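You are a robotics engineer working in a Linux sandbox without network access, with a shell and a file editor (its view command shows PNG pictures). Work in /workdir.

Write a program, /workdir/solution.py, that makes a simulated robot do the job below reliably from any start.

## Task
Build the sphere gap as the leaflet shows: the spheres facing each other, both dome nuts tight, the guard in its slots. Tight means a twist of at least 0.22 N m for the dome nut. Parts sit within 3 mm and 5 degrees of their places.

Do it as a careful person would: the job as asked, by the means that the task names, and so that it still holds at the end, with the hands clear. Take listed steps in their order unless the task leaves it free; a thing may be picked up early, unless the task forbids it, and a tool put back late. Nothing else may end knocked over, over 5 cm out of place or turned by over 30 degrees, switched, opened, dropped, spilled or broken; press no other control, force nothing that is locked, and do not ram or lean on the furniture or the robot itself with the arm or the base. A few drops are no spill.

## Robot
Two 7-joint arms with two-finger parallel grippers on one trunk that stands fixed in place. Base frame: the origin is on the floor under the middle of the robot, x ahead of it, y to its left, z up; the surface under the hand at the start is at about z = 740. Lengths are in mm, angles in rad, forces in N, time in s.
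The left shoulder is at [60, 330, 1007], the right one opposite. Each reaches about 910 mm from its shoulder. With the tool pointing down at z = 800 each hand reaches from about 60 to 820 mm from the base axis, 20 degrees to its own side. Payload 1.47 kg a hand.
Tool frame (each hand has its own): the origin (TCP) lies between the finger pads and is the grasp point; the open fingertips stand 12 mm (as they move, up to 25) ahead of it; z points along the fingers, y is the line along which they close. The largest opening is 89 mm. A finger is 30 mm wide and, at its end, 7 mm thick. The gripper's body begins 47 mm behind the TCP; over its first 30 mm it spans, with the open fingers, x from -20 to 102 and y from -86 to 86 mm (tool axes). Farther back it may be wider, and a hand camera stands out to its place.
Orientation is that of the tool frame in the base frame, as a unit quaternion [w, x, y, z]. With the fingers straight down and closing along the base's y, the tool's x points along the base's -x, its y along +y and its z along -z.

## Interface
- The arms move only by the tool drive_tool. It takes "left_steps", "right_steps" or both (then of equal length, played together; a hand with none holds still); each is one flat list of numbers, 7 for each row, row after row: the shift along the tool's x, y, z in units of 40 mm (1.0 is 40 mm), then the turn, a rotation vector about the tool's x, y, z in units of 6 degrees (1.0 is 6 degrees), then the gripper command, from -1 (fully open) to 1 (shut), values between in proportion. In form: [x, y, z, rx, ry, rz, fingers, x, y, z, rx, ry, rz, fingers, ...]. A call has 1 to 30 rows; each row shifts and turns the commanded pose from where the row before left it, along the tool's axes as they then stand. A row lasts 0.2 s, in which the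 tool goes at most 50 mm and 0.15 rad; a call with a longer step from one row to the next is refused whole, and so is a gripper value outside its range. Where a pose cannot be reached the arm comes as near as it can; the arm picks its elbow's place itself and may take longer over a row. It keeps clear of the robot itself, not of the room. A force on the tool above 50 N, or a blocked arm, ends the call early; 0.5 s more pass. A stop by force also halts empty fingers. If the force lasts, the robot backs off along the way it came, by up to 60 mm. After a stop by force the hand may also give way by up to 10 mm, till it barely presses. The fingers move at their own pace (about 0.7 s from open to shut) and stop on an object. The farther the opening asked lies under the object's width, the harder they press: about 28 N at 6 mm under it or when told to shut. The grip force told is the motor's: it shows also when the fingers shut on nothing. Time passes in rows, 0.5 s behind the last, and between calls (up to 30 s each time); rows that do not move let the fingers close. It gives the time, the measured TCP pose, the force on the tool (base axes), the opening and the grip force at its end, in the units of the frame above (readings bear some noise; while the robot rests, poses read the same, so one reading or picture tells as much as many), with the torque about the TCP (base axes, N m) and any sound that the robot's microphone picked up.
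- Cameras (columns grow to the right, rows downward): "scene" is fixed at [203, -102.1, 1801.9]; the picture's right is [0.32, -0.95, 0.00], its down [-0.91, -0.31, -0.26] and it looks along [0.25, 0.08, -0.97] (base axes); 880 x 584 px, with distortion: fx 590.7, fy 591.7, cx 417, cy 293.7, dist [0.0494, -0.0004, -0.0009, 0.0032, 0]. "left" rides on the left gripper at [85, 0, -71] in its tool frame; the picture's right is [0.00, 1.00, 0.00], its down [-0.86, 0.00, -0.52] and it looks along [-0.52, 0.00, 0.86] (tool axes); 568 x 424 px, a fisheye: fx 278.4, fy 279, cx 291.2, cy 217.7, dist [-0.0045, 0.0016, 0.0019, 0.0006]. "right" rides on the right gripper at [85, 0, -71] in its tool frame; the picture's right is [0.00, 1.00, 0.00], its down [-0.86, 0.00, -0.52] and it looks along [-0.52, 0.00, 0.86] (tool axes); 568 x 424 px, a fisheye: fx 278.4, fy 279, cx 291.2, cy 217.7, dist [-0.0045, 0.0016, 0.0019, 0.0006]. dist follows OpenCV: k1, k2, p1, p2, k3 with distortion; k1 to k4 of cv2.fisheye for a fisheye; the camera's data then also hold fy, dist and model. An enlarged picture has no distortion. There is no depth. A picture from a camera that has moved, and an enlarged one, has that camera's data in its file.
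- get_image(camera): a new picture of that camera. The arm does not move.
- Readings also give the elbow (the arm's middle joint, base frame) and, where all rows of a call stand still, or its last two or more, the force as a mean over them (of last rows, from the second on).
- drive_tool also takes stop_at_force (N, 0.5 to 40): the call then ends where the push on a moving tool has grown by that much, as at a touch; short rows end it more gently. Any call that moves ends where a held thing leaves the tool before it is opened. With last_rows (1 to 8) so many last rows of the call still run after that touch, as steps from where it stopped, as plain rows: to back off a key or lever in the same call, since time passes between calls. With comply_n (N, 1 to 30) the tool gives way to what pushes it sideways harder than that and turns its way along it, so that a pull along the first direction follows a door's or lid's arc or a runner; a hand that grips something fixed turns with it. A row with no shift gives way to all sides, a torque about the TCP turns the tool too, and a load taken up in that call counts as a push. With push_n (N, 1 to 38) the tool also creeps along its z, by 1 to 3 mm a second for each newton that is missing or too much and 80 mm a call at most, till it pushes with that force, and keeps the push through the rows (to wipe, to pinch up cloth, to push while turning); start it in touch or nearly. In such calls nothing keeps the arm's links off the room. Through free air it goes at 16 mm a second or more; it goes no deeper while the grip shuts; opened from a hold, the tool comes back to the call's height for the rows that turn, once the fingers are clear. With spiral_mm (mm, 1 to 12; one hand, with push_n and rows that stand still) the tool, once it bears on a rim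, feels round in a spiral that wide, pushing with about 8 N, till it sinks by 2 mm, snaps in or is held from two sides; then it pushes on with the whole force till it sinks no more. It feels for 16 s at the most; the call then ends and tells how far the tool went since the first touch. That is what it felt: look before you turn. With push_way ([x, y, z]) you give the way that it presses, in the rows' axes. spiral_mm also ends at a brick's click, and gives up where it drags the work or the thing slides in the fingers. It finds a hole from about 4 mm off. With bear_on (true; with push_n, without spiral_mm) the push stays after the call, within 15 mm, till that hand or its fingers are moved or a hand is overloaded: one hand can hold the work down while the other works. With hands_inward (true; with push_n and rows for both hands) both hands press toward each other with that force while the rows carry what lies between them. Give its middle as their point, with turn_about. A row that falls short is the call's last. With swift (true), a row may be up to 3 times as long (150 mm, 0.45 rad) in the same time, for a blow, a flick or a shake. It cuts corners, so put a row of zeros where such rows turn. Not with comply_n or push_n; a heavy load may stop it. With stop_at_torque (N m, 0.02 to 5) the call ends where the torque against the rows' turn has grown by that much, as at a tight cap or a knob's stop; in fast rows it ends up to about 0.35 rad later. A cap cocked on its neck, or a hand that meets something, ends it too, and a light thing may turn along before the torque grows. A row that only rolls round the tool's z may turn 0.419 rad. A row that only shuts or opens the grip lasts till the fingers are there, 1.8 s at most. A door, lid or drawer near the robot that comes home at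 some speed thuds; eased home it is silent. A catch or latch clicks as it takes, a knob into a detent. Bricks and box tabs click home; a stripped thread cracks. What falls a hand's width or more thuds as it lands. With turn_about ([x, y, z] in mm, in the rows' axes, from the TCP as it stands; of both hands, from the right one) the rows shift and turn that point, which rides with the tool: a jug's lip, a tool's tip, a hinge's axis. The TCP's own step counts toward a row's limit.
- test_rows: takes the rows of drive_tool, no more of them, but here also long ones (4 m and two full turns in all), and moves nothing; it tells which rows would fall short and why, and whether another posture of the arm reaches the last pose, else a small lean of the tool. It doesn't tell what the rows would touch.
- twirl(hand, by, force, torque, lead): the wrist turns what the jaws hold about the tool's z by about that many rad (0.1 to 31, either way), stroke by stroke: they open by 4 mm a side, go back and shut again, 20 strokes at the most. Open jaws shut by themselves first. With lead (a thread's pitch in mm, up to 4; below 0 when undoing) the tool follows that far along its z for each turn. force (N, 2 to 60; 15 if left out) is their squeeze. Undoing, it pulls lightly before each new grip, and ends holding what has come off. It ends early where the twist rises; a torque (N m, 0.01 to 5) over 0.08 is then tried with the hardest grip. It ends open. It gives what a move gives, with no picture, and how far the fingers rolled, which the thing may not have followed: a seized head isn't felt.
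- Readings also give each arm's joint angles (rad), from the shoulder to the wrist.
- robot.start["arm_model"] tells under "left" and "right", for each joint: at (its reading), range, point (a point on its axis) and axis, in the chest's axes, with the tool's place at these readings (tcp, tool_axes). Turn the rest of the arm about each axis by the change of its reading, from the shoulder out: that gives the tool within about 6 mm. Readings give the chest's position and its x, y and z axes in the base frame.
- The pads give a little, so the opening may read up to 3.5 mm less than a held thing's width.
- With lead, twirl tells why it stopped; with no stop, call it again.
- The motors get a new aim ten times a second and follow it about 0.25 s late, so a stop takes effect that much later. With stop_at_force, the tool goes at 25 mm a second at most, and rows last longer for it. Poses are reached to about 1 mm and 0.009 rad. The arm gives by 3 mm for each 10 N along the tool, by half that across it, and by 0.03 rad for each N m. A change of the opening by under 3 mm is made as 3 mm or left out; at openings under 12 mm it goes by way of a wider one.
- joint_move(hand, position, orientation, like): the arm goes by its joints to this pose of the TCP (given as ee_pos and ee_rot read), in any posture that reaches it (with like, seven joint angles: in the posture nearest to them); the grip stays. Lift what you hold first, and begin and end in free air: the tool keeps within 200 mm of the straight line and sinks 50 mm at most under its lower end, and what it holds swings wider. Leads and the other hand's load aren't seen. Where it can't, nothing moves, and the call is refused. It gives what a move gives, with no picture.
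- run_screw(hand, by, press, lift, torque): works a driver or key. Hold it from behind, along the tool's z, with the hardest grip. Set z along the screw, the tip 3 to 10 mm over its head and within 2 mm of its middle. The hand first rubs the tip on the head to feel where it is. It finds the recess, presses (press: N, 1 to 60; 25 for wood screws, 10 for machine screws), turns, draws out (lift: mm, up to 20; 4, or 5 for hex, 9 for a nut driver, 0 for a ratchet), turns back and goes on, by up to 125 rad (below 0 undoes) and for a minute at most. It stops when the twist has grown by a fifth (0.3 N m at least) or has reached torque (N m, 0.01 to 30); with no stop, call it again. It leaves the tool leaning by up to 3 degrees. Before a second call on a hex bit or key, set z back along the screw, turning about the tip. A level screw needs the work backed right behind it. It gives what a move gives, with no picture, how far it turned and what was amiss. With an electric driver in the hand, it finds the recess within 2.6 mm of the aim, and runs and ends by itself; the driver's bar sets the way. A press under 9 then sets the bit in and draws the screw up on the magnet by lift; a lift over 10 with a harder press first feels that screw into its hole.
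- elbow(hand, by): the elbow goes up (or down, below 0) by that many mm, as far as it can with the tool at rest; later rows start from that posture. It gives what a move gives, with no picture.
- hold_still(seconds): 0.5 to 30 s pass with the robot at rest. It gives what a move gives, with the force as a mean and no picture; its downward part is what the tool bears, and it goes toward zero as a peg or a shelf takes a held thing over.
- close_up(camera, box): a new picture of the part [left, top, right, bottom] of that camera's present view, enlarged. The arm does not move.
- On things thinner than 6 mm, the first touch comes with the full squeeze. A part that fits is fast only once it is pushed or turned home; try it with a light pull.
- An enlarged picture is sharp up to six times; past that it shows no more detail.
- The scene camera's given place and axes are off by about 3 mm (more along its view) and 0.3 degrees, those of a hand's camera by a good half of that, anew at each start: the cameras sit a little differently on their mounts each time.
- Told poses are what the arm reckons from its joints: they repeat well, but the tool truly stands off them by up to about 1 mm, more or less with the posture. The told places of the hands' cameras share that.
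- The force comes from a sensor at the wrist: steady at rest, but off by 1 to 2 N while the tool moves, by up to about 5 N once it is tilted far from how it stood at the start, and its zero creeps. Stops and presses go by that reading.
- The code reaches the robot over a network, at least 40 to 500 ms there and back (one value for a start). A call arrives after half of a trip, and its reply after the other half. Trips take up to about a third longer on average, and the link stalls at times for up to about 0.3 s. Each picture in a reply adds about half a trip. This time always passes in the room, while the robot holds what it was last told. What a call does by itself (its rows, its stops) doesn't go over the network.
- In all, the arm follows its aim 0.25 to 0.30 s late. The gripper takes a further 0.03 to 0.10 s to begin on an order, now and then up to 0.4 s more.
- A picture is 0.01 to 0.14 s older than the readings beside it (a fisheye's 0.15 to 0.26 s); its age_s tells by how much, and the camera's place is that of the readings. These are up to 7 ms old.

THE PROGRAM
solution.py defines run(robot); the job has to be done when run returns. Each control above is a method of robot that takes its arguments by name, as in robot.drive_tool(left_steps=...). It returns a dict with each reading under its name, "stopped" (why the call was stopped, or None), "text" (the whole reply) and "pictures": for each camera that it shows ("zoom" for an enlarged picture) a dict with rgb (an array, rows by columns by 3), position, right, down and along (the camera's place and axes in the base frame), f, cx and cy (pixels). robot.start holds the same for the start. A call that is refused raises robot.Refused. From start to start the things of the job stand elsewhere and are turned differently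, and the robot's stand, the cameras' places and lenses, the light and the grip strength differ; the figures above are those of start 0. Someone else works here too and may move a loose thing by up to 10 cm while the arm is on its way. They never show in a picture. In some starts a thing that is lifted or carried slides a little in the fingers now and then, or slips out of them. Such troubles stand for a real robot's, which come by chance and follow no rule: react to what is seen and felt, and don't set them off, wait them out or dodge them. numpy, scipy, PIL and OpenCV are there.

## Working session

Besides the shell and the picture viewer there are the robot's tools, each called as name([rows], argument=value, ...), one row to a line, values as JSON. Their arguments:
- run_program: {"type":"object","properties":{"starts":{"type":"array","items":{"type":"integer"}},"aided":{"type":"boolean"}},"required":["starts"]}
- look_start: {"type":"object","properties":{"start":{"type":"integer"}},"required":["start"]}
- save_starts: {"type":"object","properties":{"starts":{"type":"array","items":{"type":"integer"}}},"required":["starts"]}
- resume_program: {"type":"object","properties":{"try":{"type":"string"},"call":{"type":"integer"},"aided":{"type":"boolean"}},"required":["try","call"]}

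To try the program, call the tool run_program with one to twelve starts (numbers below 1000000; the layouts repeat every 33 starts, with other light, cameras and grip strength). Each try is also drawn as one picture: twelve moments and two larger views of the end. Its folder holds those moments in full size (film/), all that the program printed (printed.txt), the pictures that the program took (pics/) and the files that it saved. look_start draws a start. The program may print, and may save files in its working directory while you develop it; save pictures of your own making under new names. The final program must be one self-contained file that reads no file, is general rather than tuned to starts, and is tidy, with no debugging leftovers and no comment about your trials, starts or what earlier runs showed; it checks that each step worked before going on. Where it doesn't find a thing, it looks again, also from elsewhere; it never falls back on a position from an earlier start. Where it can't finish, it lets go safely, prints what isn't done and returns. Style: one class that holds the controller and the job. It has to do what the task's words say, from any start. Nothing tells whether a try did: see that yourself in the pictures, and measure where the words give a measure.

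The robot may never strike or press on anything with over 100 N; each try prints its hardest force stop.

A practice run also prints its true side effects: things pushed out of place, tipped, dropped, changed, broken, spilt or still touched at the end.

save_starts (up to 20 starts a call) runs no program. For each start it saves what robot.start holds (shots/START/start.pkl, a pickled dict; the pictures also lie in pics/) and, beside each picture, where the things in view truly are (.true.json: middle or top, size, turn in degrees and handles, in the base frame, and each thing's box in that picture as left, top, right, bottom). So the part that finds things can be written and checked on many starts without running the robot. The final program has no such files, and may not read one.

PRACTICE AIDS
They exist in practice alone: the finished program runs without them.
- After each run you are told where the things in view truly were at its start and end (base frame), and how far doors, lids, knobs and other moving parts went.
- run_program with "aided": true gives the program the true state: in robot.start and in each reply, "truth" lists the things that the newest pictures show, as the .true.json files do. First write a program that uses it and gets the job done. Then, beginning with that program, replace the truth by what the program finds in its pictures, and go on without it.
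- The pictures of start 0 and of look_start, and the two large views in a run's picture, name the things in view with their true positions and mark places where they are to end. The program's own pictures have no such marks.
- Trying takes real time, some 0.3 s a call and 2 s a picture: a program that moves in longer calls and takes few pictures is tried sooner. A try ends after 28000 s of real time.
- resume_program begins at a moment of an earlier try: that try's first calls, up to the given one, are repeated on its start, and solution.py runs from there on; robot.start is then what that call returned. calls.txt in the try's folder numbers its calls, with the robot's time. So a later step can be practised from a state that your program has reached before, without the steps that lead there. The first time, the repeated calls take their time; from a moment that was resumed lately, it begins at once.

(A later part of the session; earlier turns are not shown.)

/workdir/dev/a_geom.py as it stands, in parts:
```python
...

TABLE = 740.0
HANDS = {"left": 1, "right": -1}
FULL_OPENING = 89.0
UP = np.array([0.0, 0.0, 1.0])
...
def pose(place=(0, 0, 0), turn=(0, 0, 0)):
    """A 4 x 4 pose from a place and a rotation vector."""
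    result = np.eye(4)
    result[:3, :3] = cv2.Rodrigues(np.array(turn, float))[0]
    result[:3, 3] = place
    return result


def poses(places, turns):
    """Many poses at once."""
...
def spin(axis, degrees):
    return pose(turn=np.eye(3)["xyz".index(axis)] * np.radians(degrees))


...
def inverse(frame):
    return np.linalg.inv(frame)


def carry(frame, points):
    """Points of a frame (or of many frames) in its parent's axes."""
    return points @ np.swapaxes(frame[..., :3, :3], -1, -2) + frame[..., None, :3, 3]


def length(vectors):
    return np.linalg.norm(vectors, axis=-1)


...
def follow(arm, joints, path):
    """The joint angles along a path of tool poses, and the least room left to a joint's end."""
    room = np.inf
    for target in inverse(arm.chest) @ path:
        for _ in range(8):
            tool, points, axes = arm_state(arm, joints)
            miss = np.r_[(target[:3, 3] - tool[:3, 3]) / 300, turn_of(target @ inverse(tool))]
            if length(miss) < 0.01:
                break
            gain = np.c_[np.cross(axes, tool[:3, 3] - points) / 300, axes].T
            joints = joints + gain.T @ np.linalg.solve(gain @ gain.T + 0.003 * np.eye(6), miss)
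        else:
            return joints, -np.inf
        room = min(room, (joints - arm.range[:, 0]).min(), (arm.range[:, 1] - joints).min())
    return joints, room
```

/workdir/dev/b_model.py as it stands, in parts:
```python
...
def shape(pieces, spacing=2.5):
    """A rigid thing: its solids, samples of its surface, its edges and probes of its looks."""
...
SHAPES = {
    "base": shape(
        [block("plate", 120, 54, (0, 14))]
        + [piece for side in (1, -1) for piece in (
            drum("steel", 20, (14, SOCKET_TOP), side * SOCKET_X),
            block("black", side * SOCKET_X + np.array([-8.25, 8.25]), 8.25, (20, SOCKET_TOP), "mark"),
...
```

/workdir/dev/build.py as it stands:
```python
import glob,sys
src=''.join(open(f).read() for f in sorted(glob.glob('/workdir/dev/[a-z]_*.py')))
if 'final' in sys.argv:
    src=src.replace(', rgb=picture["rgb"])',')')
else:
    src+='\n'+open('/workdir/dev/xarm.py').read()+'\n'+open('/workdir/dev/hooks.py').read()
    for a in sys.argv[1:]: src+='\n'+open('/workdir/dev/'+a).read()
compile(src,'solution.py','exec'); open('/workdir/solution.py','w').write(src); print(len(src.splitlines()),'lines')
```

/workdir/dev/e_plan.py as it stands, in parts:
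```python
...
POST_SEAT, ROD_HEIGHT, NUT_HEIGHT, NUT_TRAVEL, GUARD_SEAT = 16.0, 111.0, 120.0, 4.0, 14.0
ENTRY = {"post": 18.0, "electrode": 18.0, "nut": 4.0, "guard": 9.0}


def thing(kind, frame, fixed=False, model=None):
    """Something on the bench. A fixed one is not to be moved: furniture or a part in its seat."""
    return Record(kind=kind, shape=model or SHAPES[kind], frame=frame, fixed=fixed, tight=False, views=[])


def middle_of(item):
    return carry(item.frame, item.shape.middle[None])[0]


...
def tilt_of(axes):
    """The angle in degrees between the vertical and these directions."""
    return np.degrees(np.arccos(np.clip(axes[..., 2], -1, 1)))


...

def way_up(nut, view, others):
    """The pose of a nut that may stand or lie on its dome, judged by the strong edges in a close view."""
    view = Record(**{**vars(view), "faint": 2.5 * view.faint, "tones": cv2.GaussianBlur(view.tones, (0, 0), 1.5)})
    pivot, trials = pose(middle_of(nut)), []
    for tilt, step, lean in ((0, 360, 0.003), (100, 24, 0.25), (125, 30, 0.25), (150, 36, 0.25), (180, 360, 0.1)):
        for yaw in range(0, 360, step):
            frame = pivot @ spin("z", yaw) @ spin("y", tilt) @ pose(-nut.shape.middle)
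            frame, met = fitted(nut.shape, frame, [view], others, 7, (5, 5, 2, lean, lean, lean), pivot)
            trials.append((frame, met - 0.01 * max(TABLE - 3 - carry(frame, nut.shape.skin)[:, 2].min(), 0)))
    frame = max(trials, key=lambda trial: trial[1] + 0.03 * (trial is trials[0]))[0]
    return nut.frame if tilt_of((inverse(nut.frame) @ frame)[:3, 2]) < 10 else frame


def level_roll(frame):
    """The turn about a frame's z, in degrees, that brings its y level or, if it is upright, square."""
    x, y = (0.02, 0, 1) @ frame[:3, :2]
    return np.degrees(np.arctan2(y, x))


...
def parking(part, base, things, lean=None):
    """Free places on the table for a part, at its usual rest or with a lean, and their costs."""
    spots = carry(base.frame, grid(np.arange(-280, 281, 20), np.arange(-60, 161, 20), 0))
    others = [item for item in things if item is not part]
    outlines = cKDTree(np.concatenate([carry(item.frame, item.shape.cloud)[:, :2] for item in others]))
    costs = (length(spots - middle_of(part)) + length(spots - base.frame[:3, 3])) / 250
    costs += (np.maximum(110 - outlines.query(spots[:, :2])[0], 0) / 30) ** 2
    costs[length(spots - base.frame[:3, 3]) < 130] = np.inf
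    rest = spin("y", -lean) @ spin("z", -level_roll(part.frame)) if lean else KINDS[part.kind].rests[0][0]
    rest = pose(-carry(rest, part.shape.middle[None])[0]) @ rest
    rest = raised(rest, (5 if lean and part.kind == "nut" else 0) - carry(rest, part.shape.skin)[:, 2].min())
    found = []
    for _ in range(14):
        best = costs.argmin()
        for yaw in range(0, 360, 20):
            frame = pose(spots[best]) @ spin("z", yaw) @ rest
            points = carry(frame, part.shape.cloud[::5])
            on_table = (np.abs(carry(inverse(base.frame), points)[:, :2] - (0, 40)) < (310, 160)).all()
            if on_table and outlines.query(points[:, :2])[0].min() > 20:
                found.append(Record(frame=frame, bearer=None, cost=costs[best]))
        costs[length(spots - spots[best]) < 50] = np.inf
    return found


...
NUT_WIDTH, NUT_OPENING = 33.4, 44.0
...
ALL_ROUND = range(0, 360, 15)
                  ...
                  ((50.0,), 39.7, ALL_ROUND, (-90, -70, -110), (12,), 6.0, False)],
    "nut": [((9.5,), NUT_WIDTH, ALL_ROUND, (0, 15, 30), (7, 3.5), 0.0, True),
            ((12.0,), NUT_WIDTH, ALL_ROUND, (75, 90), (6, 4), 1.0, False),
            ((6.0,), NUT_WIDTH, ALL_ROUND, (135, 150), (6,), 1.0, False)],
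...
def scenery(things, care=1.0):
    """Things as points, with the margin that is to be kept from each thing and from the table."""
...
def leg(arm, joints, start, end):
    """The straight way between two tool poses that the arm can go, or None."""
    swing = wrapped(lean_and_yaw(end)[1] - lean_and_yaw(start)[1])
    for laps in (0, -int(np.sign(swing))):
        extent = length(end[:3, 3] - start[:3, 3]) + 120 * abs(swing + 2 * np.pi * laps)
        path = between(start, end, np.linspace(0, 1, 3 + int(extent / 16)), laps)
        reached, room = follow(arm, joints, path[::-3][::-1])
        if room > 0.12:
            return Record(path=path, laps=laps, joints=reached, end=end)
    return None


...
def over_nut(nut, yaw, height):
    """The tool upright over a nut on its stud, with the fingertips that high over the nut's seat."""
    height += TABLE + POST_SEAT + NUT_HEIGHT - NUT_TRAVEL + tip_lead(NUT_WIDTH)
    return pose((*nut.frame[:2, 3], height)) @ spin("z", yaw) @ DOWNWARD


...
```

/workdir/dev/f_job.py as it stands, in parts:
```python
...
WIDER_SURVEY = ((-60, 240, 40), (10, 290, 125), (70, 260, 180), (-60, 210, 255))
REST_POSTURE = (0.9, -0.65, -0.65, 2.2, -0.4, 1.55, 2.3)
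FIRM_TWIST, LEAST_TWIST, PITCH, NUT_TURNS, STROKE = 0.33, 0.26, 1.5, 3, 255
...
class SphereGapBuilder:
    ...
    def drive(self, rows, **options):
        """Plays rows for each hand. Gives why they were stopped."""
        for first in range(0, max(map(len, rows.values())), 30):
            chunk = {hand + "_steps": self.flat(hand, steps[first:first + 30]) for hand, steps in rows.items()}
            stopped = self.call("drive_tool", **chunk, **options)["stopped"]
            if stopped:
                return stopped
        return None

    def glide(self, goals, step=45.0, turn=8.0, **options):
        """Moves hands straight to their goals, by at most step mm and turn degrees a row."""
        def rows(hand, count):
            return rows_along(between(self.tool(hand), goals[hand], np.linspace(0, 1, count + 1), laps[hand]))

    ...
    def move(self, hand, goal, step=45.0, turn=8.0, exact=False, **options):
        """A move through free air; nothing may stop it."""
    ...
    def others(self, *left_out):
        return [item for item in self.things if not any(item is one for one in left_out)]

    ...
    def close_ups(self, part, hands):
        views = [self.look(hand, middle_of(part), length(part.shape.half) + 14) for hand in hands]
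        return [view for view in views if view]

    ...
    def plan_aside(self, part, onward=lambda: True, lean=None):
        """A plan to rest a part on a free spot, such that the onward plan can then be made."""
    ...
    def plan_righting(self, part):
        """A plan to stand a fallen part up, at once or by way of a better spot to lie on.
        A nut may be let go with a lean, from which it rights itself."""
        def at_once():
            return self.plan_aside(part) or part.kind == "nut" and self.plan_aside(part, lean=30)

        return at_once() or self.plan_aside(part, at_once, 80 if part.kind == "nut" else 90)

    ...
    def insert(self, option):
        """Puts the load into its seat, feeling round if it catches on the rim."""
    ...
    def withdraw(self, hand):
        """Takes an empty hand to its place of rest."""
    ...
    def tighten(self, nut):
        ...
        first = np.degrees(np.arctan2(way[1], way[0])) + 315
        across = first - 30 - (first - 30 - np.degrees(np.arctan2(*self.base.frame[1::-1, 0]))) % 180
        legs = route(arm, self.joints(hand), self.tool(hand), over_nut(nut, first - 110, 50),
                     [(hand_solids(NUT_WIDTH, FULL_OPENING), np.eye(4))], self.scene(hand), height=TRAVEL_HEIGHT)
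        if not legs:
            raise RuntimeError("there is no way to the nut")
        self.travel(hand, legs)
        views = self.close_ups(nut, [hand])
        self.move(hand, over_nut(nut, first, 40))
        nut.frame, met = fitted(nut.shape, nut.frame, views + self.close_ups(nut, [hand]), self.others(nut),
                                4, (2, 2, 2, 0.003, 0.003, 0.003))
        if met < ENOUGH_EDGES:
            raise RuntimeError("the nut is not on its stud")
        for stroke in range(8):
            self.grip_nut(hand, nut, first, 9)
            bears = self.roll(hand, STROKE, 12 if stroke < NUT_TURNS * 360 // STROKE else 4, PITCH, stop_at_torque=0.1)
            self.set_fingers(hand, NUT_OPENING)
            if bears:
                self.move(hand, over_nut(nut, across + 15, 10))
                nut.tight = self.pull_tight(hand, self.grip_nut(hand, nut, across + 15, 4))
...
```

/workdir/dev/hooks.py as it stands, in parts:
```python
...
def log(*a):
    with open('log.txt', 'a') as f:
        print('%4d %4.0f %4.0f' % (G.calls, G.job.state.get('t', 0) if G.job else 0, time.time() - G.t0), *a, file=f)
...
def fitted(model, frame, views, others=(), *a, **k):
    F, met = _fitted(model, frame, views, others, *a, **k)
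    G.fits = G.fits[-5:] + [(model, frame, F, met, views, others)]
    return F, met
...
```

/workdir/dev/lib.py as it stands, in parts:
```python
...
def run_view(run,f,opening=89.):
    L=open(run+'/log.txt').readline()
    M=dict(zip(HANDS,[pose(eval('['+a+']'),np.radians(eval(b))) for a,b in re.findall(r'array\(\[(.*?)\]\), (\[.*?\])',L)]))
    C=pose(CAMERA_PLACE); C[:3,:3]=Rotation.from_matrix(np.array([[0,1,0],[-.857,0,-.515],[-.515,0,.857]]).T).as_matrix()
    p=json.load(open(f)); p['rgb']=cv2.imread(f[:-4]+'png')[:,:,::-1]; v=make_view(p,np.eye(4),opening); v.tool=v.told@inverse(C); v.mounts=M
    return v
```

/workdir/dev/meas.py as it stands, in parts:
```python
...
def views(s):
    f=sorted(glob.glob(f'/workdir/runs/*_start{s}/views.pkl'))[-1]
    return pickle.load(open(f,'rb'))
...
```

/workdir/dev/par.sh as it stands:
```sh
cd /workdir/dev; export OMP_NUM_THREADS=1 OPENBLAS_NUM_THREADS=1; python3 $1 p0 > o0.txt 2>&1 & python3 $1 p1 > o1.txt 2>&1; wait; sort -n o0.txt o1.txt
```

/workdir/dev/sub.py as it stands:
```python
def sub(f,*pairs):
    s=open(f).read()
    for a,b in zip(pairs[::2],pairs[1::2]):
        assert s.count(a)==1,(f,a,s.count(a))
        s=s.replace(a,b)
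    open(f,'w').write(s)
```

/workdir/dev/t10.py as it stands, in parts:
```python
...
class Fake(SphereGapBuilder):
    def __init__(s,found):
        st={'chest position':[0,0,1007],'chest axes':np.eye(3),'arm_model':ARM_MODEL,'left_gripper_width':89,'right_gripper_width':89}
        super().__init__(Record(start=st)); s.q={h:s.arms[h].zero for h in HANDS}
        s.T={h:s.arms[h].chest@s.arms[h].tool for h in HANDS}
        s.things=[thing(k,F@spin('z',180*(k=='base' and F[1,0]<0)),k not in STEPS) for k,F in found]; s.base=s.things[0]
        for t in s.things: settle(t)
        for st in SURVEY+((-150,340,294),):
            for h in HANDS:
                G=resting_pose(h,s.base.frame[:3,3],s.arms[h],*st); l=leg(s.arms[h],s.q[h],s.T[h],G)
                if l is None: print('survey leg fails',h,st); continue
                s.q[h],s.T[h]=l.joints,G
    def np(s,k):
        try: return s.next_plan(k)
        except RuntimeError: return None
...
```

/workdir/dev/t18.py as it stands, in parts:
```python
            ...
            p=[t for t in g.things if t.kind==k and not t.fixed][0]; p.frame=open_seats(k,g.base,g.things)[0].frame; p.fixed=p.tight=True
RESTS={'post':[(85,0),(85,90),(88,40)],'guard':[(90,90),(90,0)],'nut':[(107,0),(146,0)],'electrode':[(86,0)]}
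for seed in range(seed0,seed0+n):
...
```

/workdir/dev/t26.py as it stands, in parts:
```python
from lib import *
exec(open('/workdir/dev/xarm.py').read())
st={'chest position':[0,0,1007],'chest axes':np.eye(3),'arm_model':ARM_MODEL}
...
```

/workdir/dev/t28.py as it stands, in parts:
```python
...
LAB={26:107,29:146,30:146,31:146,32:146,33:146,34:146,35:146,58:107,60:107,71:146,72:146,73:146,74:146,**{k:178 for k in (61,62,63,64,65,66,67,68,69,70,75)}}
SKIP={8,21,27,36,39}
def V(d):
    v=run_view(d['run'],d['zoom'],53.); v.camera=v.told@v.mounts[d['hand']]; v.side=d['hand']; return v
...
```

View /workdir/pics/a.png

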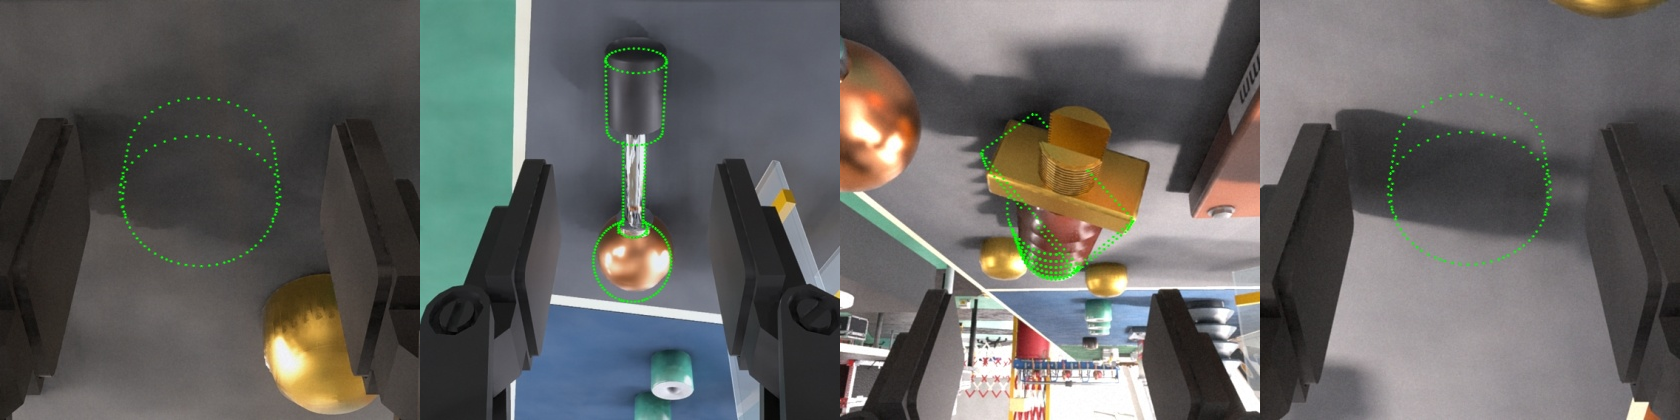

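```bash
cd /workdir/dev && cat > /tmp/p1.py <<'EOF'
import sys; sys.path.insert(0,'/workdir/dev')
from sub import sub
import re
s=open('e_plan.py').read() if 'def way_up' in open('e_plan.py').read() else None
f='e_plan.py' if s else 'd_find.py'
s=open(f).read()
a=s.index('def way_up'); b=s.index('def level_roll')
s=s[:a]+'''def way_up(nut, view, others):
    """The pose in which a nut rests on what is under it, judged from a close view."""
    middle, points, trials = middle_of(nut), scenery(others).points, []
    floor = points[(length(points[:, :2] - middle[:2]) < 8) & (points[:, 2] < middle[2]), 2].max(initial=TABLE)
    ray = middle - view.camera[:3, 3]
    view = Record(**{**vars(view), "tones": cv2.GaussianBlur(view.tones, (0, 0), 1.5)})
    for tilt, yaw in product(NUT_RESTS, range(0, 360, 20)):
        rest = spin("z", yaw) @ pose((2, 0, 0)) @ spin("y", tilt) @ pose(-nut.shape.middle)
        pivot = pose(middle + ray * (floor - carry(rest, nut.shape.skin)[:, 2].min() - middle[2]) / ray[2])
        trials.append(fitted(nut.shape, pivot @ rest, [view], others, 7, (5, 5, 1, 0.03, 0.03, 0.2), pivot))
    frame = max(trials, key=lambda trial: trial[1])[0]
    return nut.frame if tilt_of((inverse(nut.frame) @ frame)[:3, 2]) < 10 else frame


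'''+s[b:]
s=s.replace('''ENTRY = {"post": 18.0, "electrode": 18.0, "nut": 4.0, "guard": 9.0}
''','''ENTRY = {"post": 18.0, "electrode": 18.0, "nut": 4.0, "guard": 9.0}
NUT_RESTS = (0, 107, 146, 180)
''')
open(f,'w').write(s); print(f)
EOF
python3 /tmp/p1.py; grep -n "NUT_RESTS\|^ENTRY" *_*.py; ls [a-z]_*.py; cat sub.py
```

```text
e_plan.py
e_plan.py:7:ENTRY = {"post": 18.0, "electrode": 18.0, "nut": 4.0, "guard": 9.0}
e_plan.py:8:NUT_RESTS = (0, 107, 146, 180)
e_plan.py:119:    for tilt, yaw in product(NUT_RESTS, range(0, 360, 20)):
a_geom.py
b_model.py
c_see.py
d_find.py
e_plan.py
f_job.py
def sub(f,*pairs):
    s=open(f).read()
    for a,b in zip(pairs[::2],pairs[1::2]):
        assert s.count(a)==1,(f,a,s.count(a))
        s=s.replace(a,b)
    open(f,'w').write(s)
```

```bash
cd /workdir/dev && cat > /tmp/p2.py <<'EOF'
import sys; sys.path.insert(0,'/workdir/dev')
from sub import sub
sub('a_geom.py','''    """The joint angles along a path of tool poses, and the least room left to a joint's end."""
    room = np.inf
    for target''','''    """The joint angles at the end of a path of tool poses. None if on the way a joint nears
    its end or the elbow sinks to where it might touch things on the bench."""
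    for target''',
'''            return joints, -np.inf
        room = min(room, (joints - arm.range[:, 0]).min(), (arm.range[:, 1] - joints).min())
    return joints, room
''','''            return None
        room = min((joints - arm.range[:, 0]).min(), (arm.range[:, 1] - joints).min())
        if room < 0.12 or carry(arm.chest, points)[3, 2] < LOWEST_ELBOW:
            return None
    return joints
''','''TABLE = 740.0
''','''TABLE = 740.0
LOWEST_ELBOW = TABLE + 320
''')
sub('e_plan.py','''        reached, room = follow(arm, joints, path[::-3][::-1])
        if room > 0.12:
''','''        reached = follow(arm, joints, path[::-3][::-1])
        if reached is not None:
''','''    "nut": [((9.5,), NUT_WIDTH, ALL_ROUND, (0, 15, 30), (7, 3.5), 0.0, True),
''','''    "nut": [((9.5,), NUT_WIDTH, ALL_ROUND, (0, 15, 30), (7,), 0.0, True),
            ((9.5,), NUT_WIDTH, ALL_ROUND, (0, 15, 30), (3.5,), 3.0, True),
''','''(5 if lean and part.kind == "nut" else 0)''','''5 * (lean == SELF_RIGHTING)''',
'''NUT_RESTS = (0, 107, 146, 180)
''','''# The tilts at which a nut stays put, and one from which it falls back on its feet.
NUT_RESTS, SELF_RIGHTING = (0, 107, 146, 180), 30
''')
sub('f_job.py','''self.plan_aside(part, lean=30)''','''self.plan_aside(part, lean=SELF_RIGHTING)''',
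'''80 if part.kind == "nut" else 90''','''NUT_RESTS[1] if part.kind == "nut" else 90''',
'''REST_POSTURE = (0.9, -0.65, -0.65, 2.2, -0.4, 1.55, 2.3)''','''REST_POSTURE = (0.3, -0.75, -0.35, 2.3, -0.25, 1.55, 1.95)''',
'''        self.move(hand, over_nut(nut, first, 40))
        nut.frame, met = fitted(nut.shape, nut.frame, views + self.close_ups(nut, [hand]), self.others(nut),
                                4, (2, 2, 2, 0.003, 0.003, 0.003))
''','''        if views and tilt_of(way_up(nut, views[0], self.others(nut))[:3, 2]) > 20:
            nut.frame, nut.fixed = way_up(nut, views[0], self.others(nut)), False
            return self.withdraw(hand)
        self.move(hand, over_nut(nut, first, 40))
        nut.frame, met = fitted(nut.shape, nut.frame, views + self.close_ups(nut, [hand]), self.others(nut),
                                4, (2, 2, 2, 0.003, 0.003, 0.003))
''')
s=open('t10.py').read()
s=s.replace('''    def np(s,k):''','''        for h in HANDS:
            q=follow(s.arms[h],np.array(REST_POSTURE),s.T[h][None])
            if q is None: print('no rest',h)
            elif np.abs(s.q[h]-REST_POSTURE).max()>0.6: s.q[h]=q
    def np(s,k):''')
open('t10.py','w').write(s)
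EOF
python3 /tmp/p2.py; grep -n "follow(" *_*.py; timeout 570 sh par.sh t10.py
```

```text
a_geom.py:114:def follow(arm, joints, path):
e_plan.py:278:        reached = follow(arm, joints, path[::-3][::-1])
23 pL1 pL1 eL2 eL9(17/15) nR1 *nR9(15/15) nR1 gR1  16s
99 *eL10w10 pL0 *pL5w38 *pR11(33/60)w38 pL0 eR2 *eL3w10 eL3 nL4 nR1 gR1  61s
100 *eL11(15/4)w10 pR0 pL1 eR2 *eL9(14/4)w10 eL2 nR1 nR6(15/15) gR1  34s
101 pL0 pL1 eL2 *eL5w10 eL3 nR1 nR7(15/15) gR1  29s
102 pL1 pL1 eR4(15/1) eL2 nR1 *nR7(15/15) nR2 gR1  22s
103 pL0 pL1 eR3(16/15) eR5 nL1 nR1 gR1  26s
104 *eL4 pL0 pL1 eL2 eR3 nR8(15/15) nR1 gR2(15/15)  26s
105 *eL6 pL0 pL1 eL2 eR3(11/15) nR1 nR2 gR1  25s
106 *eL5 *nL6 pR0 pL1 eL2 eR2 nR1 nR1 gR2(15/15)  29s
107 pL0 pL1 eL2 *eR12(15/4)w10 eL2 nR8(15/15) nR2 gR0  36s
108 pR0 *pR15(42/60)w38 pR1 eL2 eR6(20/15) nR5(15/15) nR1 gR0  31s
109 pL0 pL1 eL3 eL3 nR5(15/15) nR1 gR1  21s
110 *nR7 pR0 pR1 eL5(15/1) eL2 nR1 nL2 gR1  40s
111 *eR3 pL0 pL1 eR2 *eR9w10 eR2 nL2 nR1 gR1  36s
112 pL0 pL0 eL4(10/15) eL4(15/1) nR1 nR2 gR0  19s
113 *eL6w10 *eR7(19/4) pL1 pL1 eL2 eR2 nR1 nR1 gR1  27s
114 *eR3 *eL11(21/16)w10 *nL11(15/15) pL1 pL1 eR5(11/15) eR2 nR1 nR1 gR1  33s
115 pR0 pL0 eL2 *eL6w10 eL2 nR1 nR6(15/15) gR1  19s
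116 *gR2 pL0 pL1(15/15) eL2 eL3(5/14) nR1 *gR2 nR6 gR1  20s
117 pL2(30/15) pL1 eL2(19/1) eL3 nR1 nR2 gR1  12s
118 *eL6w10 *eL8(16/4) pR0 pL1 eL2 eR2 nR2 nL1 gR1  41s
119 *eL4(14/11) pR0 pL1 eL2(4/15) eR2 nR1 nR2 gR1  18s
120 pL1 pL0 eL2 eL3 nR1 nR7(15/15) gR1  21s
121 *eL4(19/4) *eL10w10 pR0 *pL7w38 *pR13(30/60)w38 pR1 eL4(11/15) eL2 nR1 nR2 gR1  52s
123 *eL3w10 pL0 *pL6w38 *pL13(30/60)w38 pR0 eL3(22/15) eL2 nR1 *gR2 nR5(15/15) gR1  59s
124 *eL9w10 pR0 pL1 eL2 eL3 nR5(15/15) nR1 gR1  28s
125 *eR3(16/4) pL0 pL1 eR2 eL3 nR1 nR4 gR1  19s
126 pL0 pL1 eL2 eL3 nR1 nR2 gR1  9s
127 *eL9(22/21)w10 pL0 pL1 eL2 eL3 nL1 nR1 gR1  25s
128 *eL7w10 pL1 pL1 eR2 *eR4w10 eL2 nL2 nR1 gR1  44s
129 *eL5w10 pL0 pL0 eL2 eL3 nR1 nR2 gR1  22s
130 pL1 *pR12(24/60)w38 pL1 eR2 eL2 nL1 nR1 gR1  24s
131 *eL4 pR1(15/15) pL1 eR4(23/15) eL3(4/14) nR1 nL4 gR1(15/15)  34s
```

```bash
cd /workdir/dev && cat > t31.py <<'EOF'
from t28 import *
import lib
far=[thing('base',pose((0,2000,740)),True)]
_f=fitted; LOG=[]
def fitted(*a,**k):
    r=_f(*a,**k); LOG.append(r); return r
lib.fitted=fitted
def margin(): return max(m for f,m in LOG[18:])-max(m for f,m in LOG[:18])
if sys.argv[1]=='p0':
    up=[];tip=[];bad=[]
    for i,d in enumerate(D):
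        if i in SKIP: continue
        LOG.clear(); F=way_up(thing('nut',pose(np.array(d['mid'])-M.middle)),V(d),far); (tip if i in LAB else up).append(margin())
        if abs(tilt_of(F[:3,2])-LAB.get(i,0))>12: bad.append(i)
    print('table: upright max',np.sort(up)[-3:],'tipped min',np.sort(tip)[:3],'wrong',bad)
else:
    out=[]
    for run in sorted(glob.glob('/workdir/runs/026_*')+glob.glob('/workdir/runs/020_*')+glob.glob('/workdir/runs/019_*')):
        calls=[l.split() for l in open(run+'/calls.txt') if l[0].isdigit()]; num=lambda f:int(os.path.basename(f).split('_')[0])
        pics=[f for f in sorted(glob.glob(run+'/pics/*.json'),key=num) if num(f)]; pc=[c for c in calls if c[3] in('get_image','close_up')]
        tt={f:float(c[1]) for f,c in zip(pics,pc)}; L=open(run+'/log.txt').readlines(); seated=[]
        B=pose([float(x) for x in re.search(r'base \[(.*?)\]',L[0])[1].split()])@spin('z',90)
        for k,l in enumerate(L):
            m=re.search(r'seated (\w+)#\[(.*?)\] t\d+ y(\S+)',l)
            if m:
                mid=np.array([float(x) for x in m[2].split()]); S=SHAPES[m[1]]
                seated.append(thing(m[1],pose(mid)@spin('z',float(m[3]))@spin('y',90*(m[1]=='electrode'))@pose(-S.middle),True))
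            if ' roll' in l and ' roll' not in L[k-1] and any(t.kind=='nut' for t in seated):
                nut=[t for t in seated if t.kind=='nut'][-1]; hand='left' if nut.frame[1,3]>B[1,3] else 'right'
                z=[f for f in pics if 'zoom' in f and tt[f]<=float(l.split()[1])][-2]; v=run_view(run,z,44.); v.camera=v.told@v.mounts[hand]
                LOG.clear(); F=way_up(nut,v,[thing('base',B,True)]+[t for t in seated if t is not nut])
                out.append('%s:%s t%.0f %.2f/%.2f'%(run[-3:],l.split()[0],tilt_of(F[:3,2]),margin(),max(m for f,m in LOG)))
    print('stud:',*out,sep='; ')
EOF
timeout 400 sh par.sh t31.py
sed -i "s/'nut':\[(107,0),(146,0)\]/'nut':[(107,0),(146,0),(180,0)]/" t18.py
export OMP_NUM_THREADS=1 OPENBLAS_NUM_THREADS=1; (timeout 400 python3 t18.py nut 0 8 > o0.txt 2>&1 & timeout 400 python3 t18.py nut 8 8 > o1.txt 2>&1; wait); cat o0.txt o1.txt
```

```text
stud:; 102:189 t0 -0.16/0.60; 102:309 t0 -0.19/0.63; 104:205 t0 -0.19/0.62; 104:289 t0 -0.17/0.61; 112:180 t0 -0.16/0.60; 112:264 t0 -0.17/0.60; 126:180 t0 -0.21/0.68; 126:261 t0 -0.17/0.56; 108:250 t0 -0.16/0.64; 108:428 t0 -0.20/0.62; 117:184 t0 -0.13/0.56; 117:305 t0 -0.15/0.57; 123:280 t0 -0.15/0.63; 123:406 t0 -0.15/0.62; 130:218 t0 -0.15/0.60; 130:338 t0 -0.18/0.66; t99:260 t0 -0.15/0.63; t99:364 t0 -0.21/0.63; 334:219 t0 -0.19/0.60; 334:319 t0 -0.18/0.56; 336:221 t0 -0.13/0.57; 336:312 t0 -0.17/0.53; 337:300 t0 -0.18/0.64; 337:795 t179 0.19/0.67; 337:882 t176 0.19/0.68; 337:966 t177 0.19/0.68; 337:1050 t178 0.22/0.69; 337:1133 t178 0.23/0.67; 344:272 t0 -0.15/0.62; 344:360 t0 -0.18/0.58; 345:311 t0 -0.14/0.60; 345:411 t0 -0.16/0.64; 352:358 t0 -0.17/0.60; 352:445 t0 -0.17/0.61
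table: upright max [-0.15 -0.15 -0.14] tipped min [0.08 0.1  0.12] wrong []
0 L127 nut146/0 rel[-153. -187.] nL1w33 *nL9(9/43)w33 *nL9(32/45)w33 nR1w33  17s
1 L114 nut146/0 rel[-199. -169.] *nR5(22/28)w33 *nL9(32/45)w33 nR1w33  10s
2 L126 nut107/0 rel[-168.  -95.] nR1w33 *nR8(32/45)w33 nR1w33  7s
3 L125 nut107/0 rel[  44. -208.] nR4w33 *gR2w68 *nR4(17/17)w33 *nR8(17/60)w33 nR1w33  50s
4 L23 nut180/0 rel[-144. -300.] *nR8(30/43)w33 *nR8(32/45)w33 nR1w33  8s
5 L121 nut180/0 rel[-132. -109.] *nR7(30/43)w33 *nR8(32/45)w33 nR1w33  9s
6 L113 nut146/0 rel[-150.   20.] nR1w33 *nL3(11/28)w33 *nL8(32/45)w33 nL1w33  10s
7 L130 nut146/0 rel[-166.  -21.] *nR3(11/28)w33 *nR8(32/45)w33 nR1w33  8s
8 L23 nut107/0 rel[-167. -248.] *nR8(32/45)w33 nR1w33  4s
9 L112 nut180/0 rel[  89. -122.] nR2w33 *nR8(30/43)w33 *nR8(17/60)w33 nR1w33  9s
10 L124 nut180/0 rel[-111.  -47.] nR5(15/15)w33 *nR7(30/43)w33 *nR8(32/45)w33 nR1w33  15s
11 L103 nut107/0 rel[-166. -167.] nL1w33 *nR8(32/45)w33 nR1w33  9s
12 L119 nut107/0 rel[-120. -148.] *nR8(32/45)w33 nR1w33  6s
13 L128 nut180/0 rel[86. 93.] *nR11(30/43)w33 *nL10(22/60)w33 nL1w33  11s
14 L103 nut180/0 rel[-128. -111.] nL1w33 *nR7(30/43)w33 *nR8(32/45)w33 nR1w33  14s
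15 L129 nut180/0 rel[-202. -227.] *nR8(30/43)w33 *nR9(17/60)w33 nR1w33  9s
```

```bash
cd /workdir/dev && python3 build.py && awk '$2>745 && $2<752 || $2>1632 && $2<1642' ../runs/026_start337/calls.txt
```

```text
1792 lines
428 748.4 s joint_move
429 749.3 s drive_tool
430 750.3 s drive_tool
431 751.2 s drive_tool
900 1635.6 s drive_tool
901 1636.9 s drive_tool
902 1638.3 s joint_move
903 1639.2 s drive_tool
904 1640.1 s drive_tool
905 1641.0 s drive_tool
906 1641.9 s drive_tool
```

resume_program(try="026_start337", call=429, aided=true)

```text
start 337: the program ran to its end; ended at 1421 s after 433 calls; force stops 0; side effects: none; picture: runs/032_start337/film.png
truly, at the start (base frame, mm): electrode post middle [326.0, 183.0, 802.0], turned -29.0 degrees; sphere electrode middle [347.0, 55.0, 757.0], turned -10.0 degrees; electrode post middle [399.0, -23.0, 802.0], turned 148.0 degrees; sphere electrode middle [442.0, 180.0, 757.0], turned 23.0 degrees; spark guard middle [523.0, -260.0, 824.0], turned 20.0 degrees; dome nut middle [572.0, 68.0, 752.0], turned -111.0 degrees; dome nut middle [322.0, -75.0, 752.0], turned -179.0 degrees; electrode holder middle [470.0, 272.0, 760.0], turned -90.0 degrees; arrester housing middle [510.0, -370.0, 791.0], turned -90.0 degrees; varistor middle [390.0, -350.0, 751.0], turned -90.0 degrees; leaflet middle [718.0, 38.0, 873.0], turned -87.0 degrees; varistor middle [390.0, -420.0, 751.0], turned -90.0 degrees; varistor middle [510.0, -470.0, 751.0], turned -90.0 degrees; varistor middle [390.0, -490.0, 751.0], turned -90.0 degrees
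truly, at the end (base frame, mm): electrode post middle [490.0, 115.0, 818.0], turned -90.0 degrees; sphere electrode middle [491.0, 110.0, 867.0], turned -90.0 degrees; electrode post middle [490.0, -36.0, 818.0], turned 90.0 degrees; sphere electrode middle [490.0, -31.0, 867.0], turned 90.0 degrees; spark guard middle [490.0, 40.0, 838.0], turned -90.0 degrees; dome nut middle [490.0, 115.0, 884.0], turned 150.0 degrees; dome nut middle [490.0, -36.0, 884.0], turned -172.0 degrees; varistor middle [390.0, -350.0, 751.0], turned -90.0 degrees; arrester housing middle [510.0, -370.0, 791.0], turned -90.0 degrees; varistor middle [390.0, -420.0, 751.0], turned -90.0 degrees; electrode holder middle [469.0, 281.0, 760.0], turned -90.0 degrees; varistor middle [390.0, -490.0, 751.0], turned -90.0 degrees; varistor middle [510.0, -470.0, 751.0], turned -90.0 degrees
Trouble: the right hand was stopped: stopped in row 4 (right hand): the held thing left the tool; the commanded pose is now the measured one.
Trouble: the right hand was stopped: stopped in row 6 (right hand): the held thing left the tool; the commanded pose is now the measured one.
The sphere gap is built.
```

```bash
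cd /workdir && cut -c1-250 runs/032_start337/log.txt | grep -v "  roll" | sed 's/survey base.*electrode#/survey ../' 
```

```text
  23  767  590 base [491.6  39.9 740. ] {'left': (array([ 1.8,  0.6, -2.6]), [-0.01, 0.05, 0.01]), 'right': (array([-0. ,  0.4,  0.5]), [-0.02, -0.15, -0.1])}
  25  775  596  unwound left [-2.  -1.5  0.6  2.2  0.9  2.2  0.6] [ 0.2 -0.7 -0.3  2.3 -0.2  1.5  2. ]
  26  777  598  unwound right [ 1.1 -0.9 -0.6  2.3 -0.4  1.6  2.6] [ 0.3 -0.7 -0.1  2.3 -0.1  1.5  2.2]
  28  777  617  seated post#[491.8 -35.4 818.6] t0 y88 ov001 d[0.9 0.  0.5] r[-0.3  0.1 -0.5] met 0.53 n2 ERR[ 1.8 -0.4  0.6] true t0 y89
  30  777  621 survey base[491.6  39.9 756.6] t0 y90 ; leaflet[699.6  36.6 872.9] t30 y-87 ; holder[470.5 279.8 760. ] t0 y-90 ERR[ 1.5 -1.2  0. ] tru; guard[369.7 138.8 823.8] t0 y-0 ERR[ 1.7 -0.2 -0.2] t; post#[491.8 -35.4 818.6] t0 y88 ERR[ 1.8 -0
  30  777  636 PLAN PARK left electrode[491.9 164.9 776.8] t66 y-91 -> [332.3   4.8 756.2] cost 7.2 care 1.0 w10 open 30 depth 6 tilt 29/16 yaw -103/-100
  33  802  640  confirm 2.7 ov003 d[-0.5  0.7 -0.6] r[1.7 0.  1.1] met 0.53 n9 fresh 0.55 ERR[1.4 0.6 0.2] true t23 y-89
  36  806  644  confirm 2.8 ov004 d[-0.9 -0.6 -1.3] r[ 0.6  0.3 -0.9] met 0.55 n2 fresh 0.57 ERR[ 0.6  0.  -1.1] true t23 y-89
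  40  810  647  pick True width 10.0 [0.7, 0.3, -0.2] inhand true [-2.   0.3 16.4] est [-2.1 -0.4 18. ]
  44  816  658  sight 3.0 ov005 d[ 1.7 -0.4  6.6] r[ 0.6 -0.1 -0.2] met 0.49 n2 w 10.0 ERR[1.  0.1 0.2] true t27 y-100 inhand true [-2.  -0.5 16.3] est [-1.7  0.4 16.1]
  49  830  673  lower 0.4 [0.8, -0.1, -0.1] stopped in row 9 (
  54  833  678  confirm 0.9 ov006 d[ 0.   0.7 -0.1] r[0.4 0.4 0.1] met 0.57 n3 fresh 0.54 ERR[ 0.8  0.9 -0.3] true t26 y-99
  58  838  684  glance g0.48 p0.48 e0.50 n0.61
  58  838  692  unreachable
  58  838  693  unreachable
  58  838  694  unreachable
  58  838  695  unreachable
  58  838  711 PLAN PARK left post[439.3 207.1 765.2] t85 y108 -> [ 303.5 -119.8  758.7] cost 6.5 care 1.0 w38 open 58 depth 9 tilt 10/15 yaw -72/140
  61  857  714  confirm 1.1 ov007 d[-0.5  0.6  0.3] r[-0.3  0.9  0.2] met 0.53 n3 fresh 0.55 ERR[ 1.8 -0.4 -1.5] true t85 y-162
  64  862  719  confirm 0.6 ov008 d[-0.2  0.3  0.4] r[ 0.  -0.   0.1] met 0.50 n3 fresh 0.63 ERR[ 1.7 -0.1 -1.1] true t85 y-162
  68  866  723  pick True width 37.5 [0.8, 0.0, -0.4] inhand true [-7.2  0.  15.8] est [-7.  -0.3 16.9]
  72  875  737  sight 2.3 ov009 d[-0.1 -1.   4.4] r[-0.2 -0.4 -0.7] met 0.43 n2 w 37.5 ERR[ 0.9 -0.  -1.7] true t90 y50 inhand true [-7.4  1.3 15.7] est [-6.2  0.7 17.1]
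  77  888  753  lower -1.0 [0.7, 0.2, -2.5] stopped in row 11 
  82  891  760  confirm 4.7 ov010 d[ 1.2  1.5 -0.5] r[-4.6  4.1  0.4] met 0.65 n3 fresh 0.56 ERR[ 0.2  0.1 -1.8] true t90 y50
  86  898  767  glance g0.49 p0.59 e0.49 n0.60
  86  898  772 PLAN PARK right post[ 352.2 -157.9  757.2] t90 y-40 -> [ 351.  -159.7  740. ] cost 12.7 care 1.0 w38 open 58 depth 6 tilt 30/60 yaw 140/138
  89  906  777  confirm 1.3 ov011 d[-0.  -0.6  0.5] r[-0.9  0.5  0. ] met 0.63 n3 fresh 0.63 ERR[ 0.2 -0.5 -1.3] true t90 y50
  92  910  782  confirm 3.2 ov012 d[ 1.7 -1.4  1.3] r[-0.7 -0.4  0.3] met 0.60 n3 fresh 0.63 ERR[ 1.9 -1.8  0.1] true t90 y50
  96  914  786  pick True width 37.5 [0.3, -1.0, -0.3] inhand true [ 3.5 -0.6 16.5] est [ 5.8 -0.4 15.1]
 100  920  797  sight 9.3 ov013 d[ 1.9 -1.8  1.7] r[ 1.1  0.5 -1.3] met 0.67 n2 w 37.3 ERR[ 0.8  0.4 -1. ] true t2 y37 inhand true [ 0.6  0.6 20.8] est [-0.  -0.2 21.5]
 104  927  806  lower -0.3 [0.1, 0.5, -0.7] stopped in row 9 (
 109  930  812  confirm 1.6 ov014 d[-0.9 -0.1 -0.2] r[-0.1  0.  -1.7] met 0.63 n3 fresh 0.59 ERR[0.1 0.3 0. ] true t0 y38
 113  936  818  glance g0.49 p0.53 e0.49 n0.61
 113  936  819 PLAN seat right post[ 350.1 -159.7  802. ] t0 y38 -> [491.9 114.9 756. ] cost 1.1 care 1.0 w24 open 44 depth 8 tilt 0/0 yaw -142/90
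 116  943  825  confirm 0.2 ov015 d[-0.1 -0.1 -0.2] r[ 0.1  0.  -0.2] met 0.64 n3 fresh 0.61 ERR[0.  0.2 0. ] true t0 y38
 119  947  830  confirm 0.5 ov016 d[ 0.4 -0.3 -0.2] r[ 0.1 -0.3 -0.1] met 0.58 n3 fresh 0.56 ERR[ 0.4 -0.1  0. ] true t0 y38
 123  952  833  pick True width 24.0 [0.2, -0.3, 0.5] inhand true [-0.7 -0.5 53.7] est [ 0.3  0.5 53.7]
 127  958  845  sight 2.4 ov017 d[ 1.7  1.4 -1.8] r[ 1.3  0.1 -0.3] met 0.44 n2 w 24.0 ERR[2.  0.2 0.5] true t0 y-90 inhand true [-0.2  0.8 53.1] est [-0.5 -1.3 52.7]
 133  962  852  sight 0.4 ov018 d[ 0.2  0.1 -3. ] r[ 1.  -0.2 -0.1] met 0.46 n2 w 24.0 ERR[1.5 0.  0.6] true t0 y-90 inhand true [-0.2 -0.  53.3] est [-0.3 -1.5 52.7]
 137  970  861  lower 0.6 [0.4, -0.5, -1.7] stopped in row 18 
 141  973  866  seated post#[491.6 115.4 818.8] t0 y-91 ov019 d[0.  0.6 0.2] r[-0.2 -0.2 -0.3] met 0.64 n2 ERR[1.6 0.4 0.8] true t0 y-91
 144  981  872  unwound right [ 2.5  0.8 -2.7  2.3  0.3  1.6  1.7] [ 0.3 -0.7 -0.1  2.3 -0.1  1.5  2.2]
 146  981  874  glance g0.49 e0.50 n0.62
 146  981  881 PLAN seat right electrode[331.8   0.9 756.7] t86 y-100 -> [491.5 115.6 867.8] cost 2.9 care 1.0 w24 open 44 depth 6 tilt 11/15 yaw 80/89
 149  990  884  confirm 3.0 ov020 d[-1.4 -0.5  0. ] r[-0.8 -0.4  1.2] met 0.59 n3 fresh 0.61 ERR[-0.6  0.4 -0.2] true t26 y-99
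 152  993  888  confirm 0.3 ov021 d[ 0.1 -0.1 -0. ] r[-0.  -0.4  0. ] met 0.53 n3 fresh 0.63 ERR[-0.6  0.3 -0.3] true t26 y-99
 156  998  891  pick True width 24.0 [0.6, 0.0, -0.2] inhand true [47.1 -0.2  5.5] est [47.   0.4  5.8]
 158 1002  896 STOP drive_tool stopped in row 4 (right hand): the held thing left the tool; the commanded pose is now the measured one
 158 1002  896 TROUBLE in carry_to the right hand was stopped: stopped in row 4 (right hand): the held thing left the tool; the commanded pose is now the measured one ov022 d[ 0.2  0.  -0.2] r[ 0.1 -0.  -0.2] met 0.63 n1
 184 1035  950  seated electrode#[491.7 -30.9 867.5] t90 y89 ov023 d[ 0.1 -0.3  1.9] r[-0.8 -0.  -0.1] met 0.67 n2 ERR[1.7 0.1 0.5] true t135 y88
 186 1035  952  seated nut#[491.6 -35.1 884. ] t0 y-41 ov024 d[0.3 0.4 1.8] r[ 0.  -0.   0.2] met 0.59 n2 ERR[ 1.6 -0.1 -0. ] true t0 y-172
 186 1035  952 survey base[491.6  39.9 756.6] t0 y90 ; post#[491.8 -35.4 818.6] t0 y88 ERR[ 1.8 -0.4  0.6] tr; post#[491.6 115.4 818.8] t0 y-91 ERR[1.6 0.4 0.8] tru; leaflet[698.2  36.7 874. ] t29 y-87 ; holder[471.  280.5 760. ] t0 y-90 ERR[ 2.  -0.
 186 1035  980 PLAN PARK right electrode[417.3 -80.2 756.7] t86 y129 -> [332.2 -44.  756.2] cost 6.3 care 1.0 w10 open 30 depth 4 tilt 21/16 yaw 126/100
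 189 1065  985  confirm 1.9 ov026 d[-0.9  0.   0.7] r[0.3 0.7 0.2] met 0.55 n9 fresh 0.61 ERR[ 0.4 -0.2  0.4] true t119 y129
 192 1069  989  confirm 2.4 ov027 d[-0.6 -0.2 -0.5] r[-1.  -1.3 -0.2] met 0.61 n2 fresh 0.61 ERR[-0.1 -0.4 -0.1] true t119 y129
 196 1074  993  pick True width 10.0 [0.5, 0.0, 0.2] inhand true [-2.1  0.8 20.7] est [-2.1 -0.2 21.1]
 198 1076  996 STOP drive_tool stopped in row 6 (right hand): the held thing left the tool; the commanded pose is now the measured one
 198 1076  996 TROUBLE in carry_to the right hand was stopped: stopped in row 6 (right hand): the held thing left the tool; the commanded pose is now the measured one ov028 d[ 0.2  0.1 -0.1] r[-0.1 -0.1 -0.1] met 0.61 n1
 205 1088 1005  unwound right [ 1.  -0.8 -0.5  2.3 -0.4  1.6  2.6] [ 0.3 -0.7 -0.1  2.3 -0.1  1.5  2.2]
 224 1115 1035  unwound left [ 1.1 -1.1 -0.7  2.2 -0.6  1.8  2.6] [ 0.2 -0.7 -0.3  2.3 -0.2  1.5  2. ]
 225 1117 1036  unwound right [ 0.9 -0.8 -0.5  2.3 -0.4  1.6  2.5] [ 0.3 -0.7 -0.1  2.3 -0.1  1.5  2.2]
 225 1117 1046 survey ..[491.7 -30.9 867.5] t90 y89 ERR[1.7 0.1 0.5] true; nut#[491.6 -35.1 884. ]
 225 1117 1059 PLAN seat right electrode[378.8 -77.2 757.1] t85 y114 -> [491.5 115.6 867.8] cost 2.7 care 1.0 w24 open 44 depth 9 tilt 5/1 yaw 114/-91
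 228 1134 1063  confirm 1.2 ov030 d[-0.6  0.7  0.1] r[-0.   0.3 -0.3] met 0.54 n9 fresh 0.55 ERR[0.1 0.5 0.2] true t127 y113
 231 1138 1067  confirm 1.9 ov031 d[-0.7  0.1 -0.9] r[-0.8 -0.2 -0.2] met 0.60 n2 fresh 0.57 ERR[-0.6  0.7 -0.6] true t127 y113
 235 1142 1071  pick True width 23.5 [0.4, -0.3, 0.1] inhand true [-48.3   0.3  15.6] est [-49.1   0.5  16.3]
 239 1151 1083  sight 2.3 ov032 d[0.2 0.2 5. ] r[-4.3  0.1  0.2] met 0.42 n2 w 23.5 ERR[1.2 0.7 0.2] true t129 y-91 inhand true [-48.9  -0.4  16.4] est [-48.2   0.8  16.3]
 245 1156 1090  sight 0.5 ov033 d[-1.1 -1.5  0.7] r[ 6.8 -0.1 -1.1] met 0.43 n2 w 23.5 ERR[1.5 0.5 0.1] true t129 y-91 inhand true [-48.4  -0.3  16.2] est [-47.9   1.2  16.1]
 249 1163 1098  lower 0.0 [0.5, -0.3, 0.8] stopped in row 19 
 253 1166 1103  seated electrode#[491.8 110.9 867.2] t90 y-91 ov034 d[ 0.3 -0.6 -0.5] r[0.2 0.  0.2] met 0.65 n2 ERR[ 1.8 -0.1  0.2] true t135 y-91
 257 1174 1111  glance g0.46 n0.59
 295 1224 1171  tightened True
 297 1224 1174  glance g0.42 n0.59
 297 1224 1176 PLAN seat right nut[ 471.5 -197.6  751.9] t0 y-60 -> [491.5 115.6 876.8] cost 1.4 care 1.0 w33 open 53 depth 7 tilt 0/0 yaw 105/98
 300 1230 1180  confirm 1.5 ov035 d[-1.5  0.1 -0. ] r[-0.  0.  0.] met 0.51 n9 fresh 0.54 ERR[ 1.  -0.5 -0.1] true t0 y155
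 303 1234 1185  confirm 1.0 ov036 d[-0.8  0.3  0. ] r[-0.  -0.  -0.4] met 0.60 n2 fresh 0.60 ERR[ 0.1 -0.2 -0.1] true t0 y155
 307 1239 1189  pick True width 33.5 [0.1, -0.4, 0.5] inhand true [-0.7 -0.1 15.4] est [-0.4 -0.1 15.5]
 311 1245 1200  sight 1.0 ov037 d[ 0.6  1.  -2.4] r[-0. -0. -0.] met 0.44 n2 w 33.5 ERR[1.7 0.8 0.3] true t0 y147 inhand true [-0.8  1.2 15.9] est [-1.3 -0.6 15.6]
 317 1250 1207  sight 0.8 ov038 d[-0.9  1.1 -0.9] r[-0.  0.  0.] met 0.42 n2 w 33.5 ERR[1.4 1.  0.3] true t0 y147 inhand true [-0.4  0.3 15.6] est [-1.2 -1.2 15.3]
 321 1256 1214  lower -0.1 [0.6, -0.8, 0.7] stopped in row 10 
 325 1259 1219  seated nut#[491.6 115.6 888.6] t0 y-67 ov039 d[-0.2  0.1 -0. ] r[-0.   0.   0.1] met 0.62 n2 ERR[1.6 0.6 0.6] true t0 y148
 329 1264 1225  glance g0.46
 386 1376 1365  tightened True
 388 1376 1367  glance g0.46
 388 1376 1368 PLAN seat left guard[369.6 139.1 823.8] t0 y180 -> [491.6  39.9 754. ] cost 0.6 care 1.0 w68 open 88 depth 12 tilt 0/0 yaw 180/90
 391 1381 1373  confirm 0.4 ov040 d[ 0.  -0.4 -0.3] r[ 0.1 -0.  -0. ] met 0.50 n9 fresh 0.49 ERR[ 1.6 -0.3 -0.2] true t0 y0
 394 1386 1378  confirm 0.4 ov041 d[-0.  -0.3 -0.2] r[ 0.2 -0.1  0.1] met 0.51 n2 fresh 0.54 ERR[ 1.6 -0.6 -0.2] true t0 y0
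 398 1390 1382  pick True width 68.0 [0.6, -0.2, -0.3] inhand true [-1.6  1.3 57.7] est [-0.   0.9 57.9]
 402 1397 1395  sight 2.2 ov042 d[0.7 1.2 1.7] r[ 1.1  0.1 -0.6] met 0.41 n2 w 68.0 ERR[ 0.7  1.1 -0.5] true t0 y-90 inhand true [ 0.1  0.5 58.4] est [-1.  -0.2 58.9]
 408 1404 1406  sight 5.2 ov043 d[ 0.4 -1.9  5.7] r[ 0.4 -0.2  0. ] met 0.56 n2 w 68.0 ERR[ 1.  -1.5  0.9] true t0 y-90 inhand true [-0.6  0.5 64.1] est [ 0.9 -0.5 63.1]
 412 1411 1413  lower 1.5 [0.9, -0.3, -0.4] stopped in row 13 
 416 1414 1418  seated guard#[491.7  40.3 838.7] t0 y90 ov044 d[ 0.3  0.9 -0.6] r[-0.2  0.1 -0.2] met 0.63 n1 ERR[1.7 0.3 0.7] true t0 y-90
 418 1421 1423 END
```

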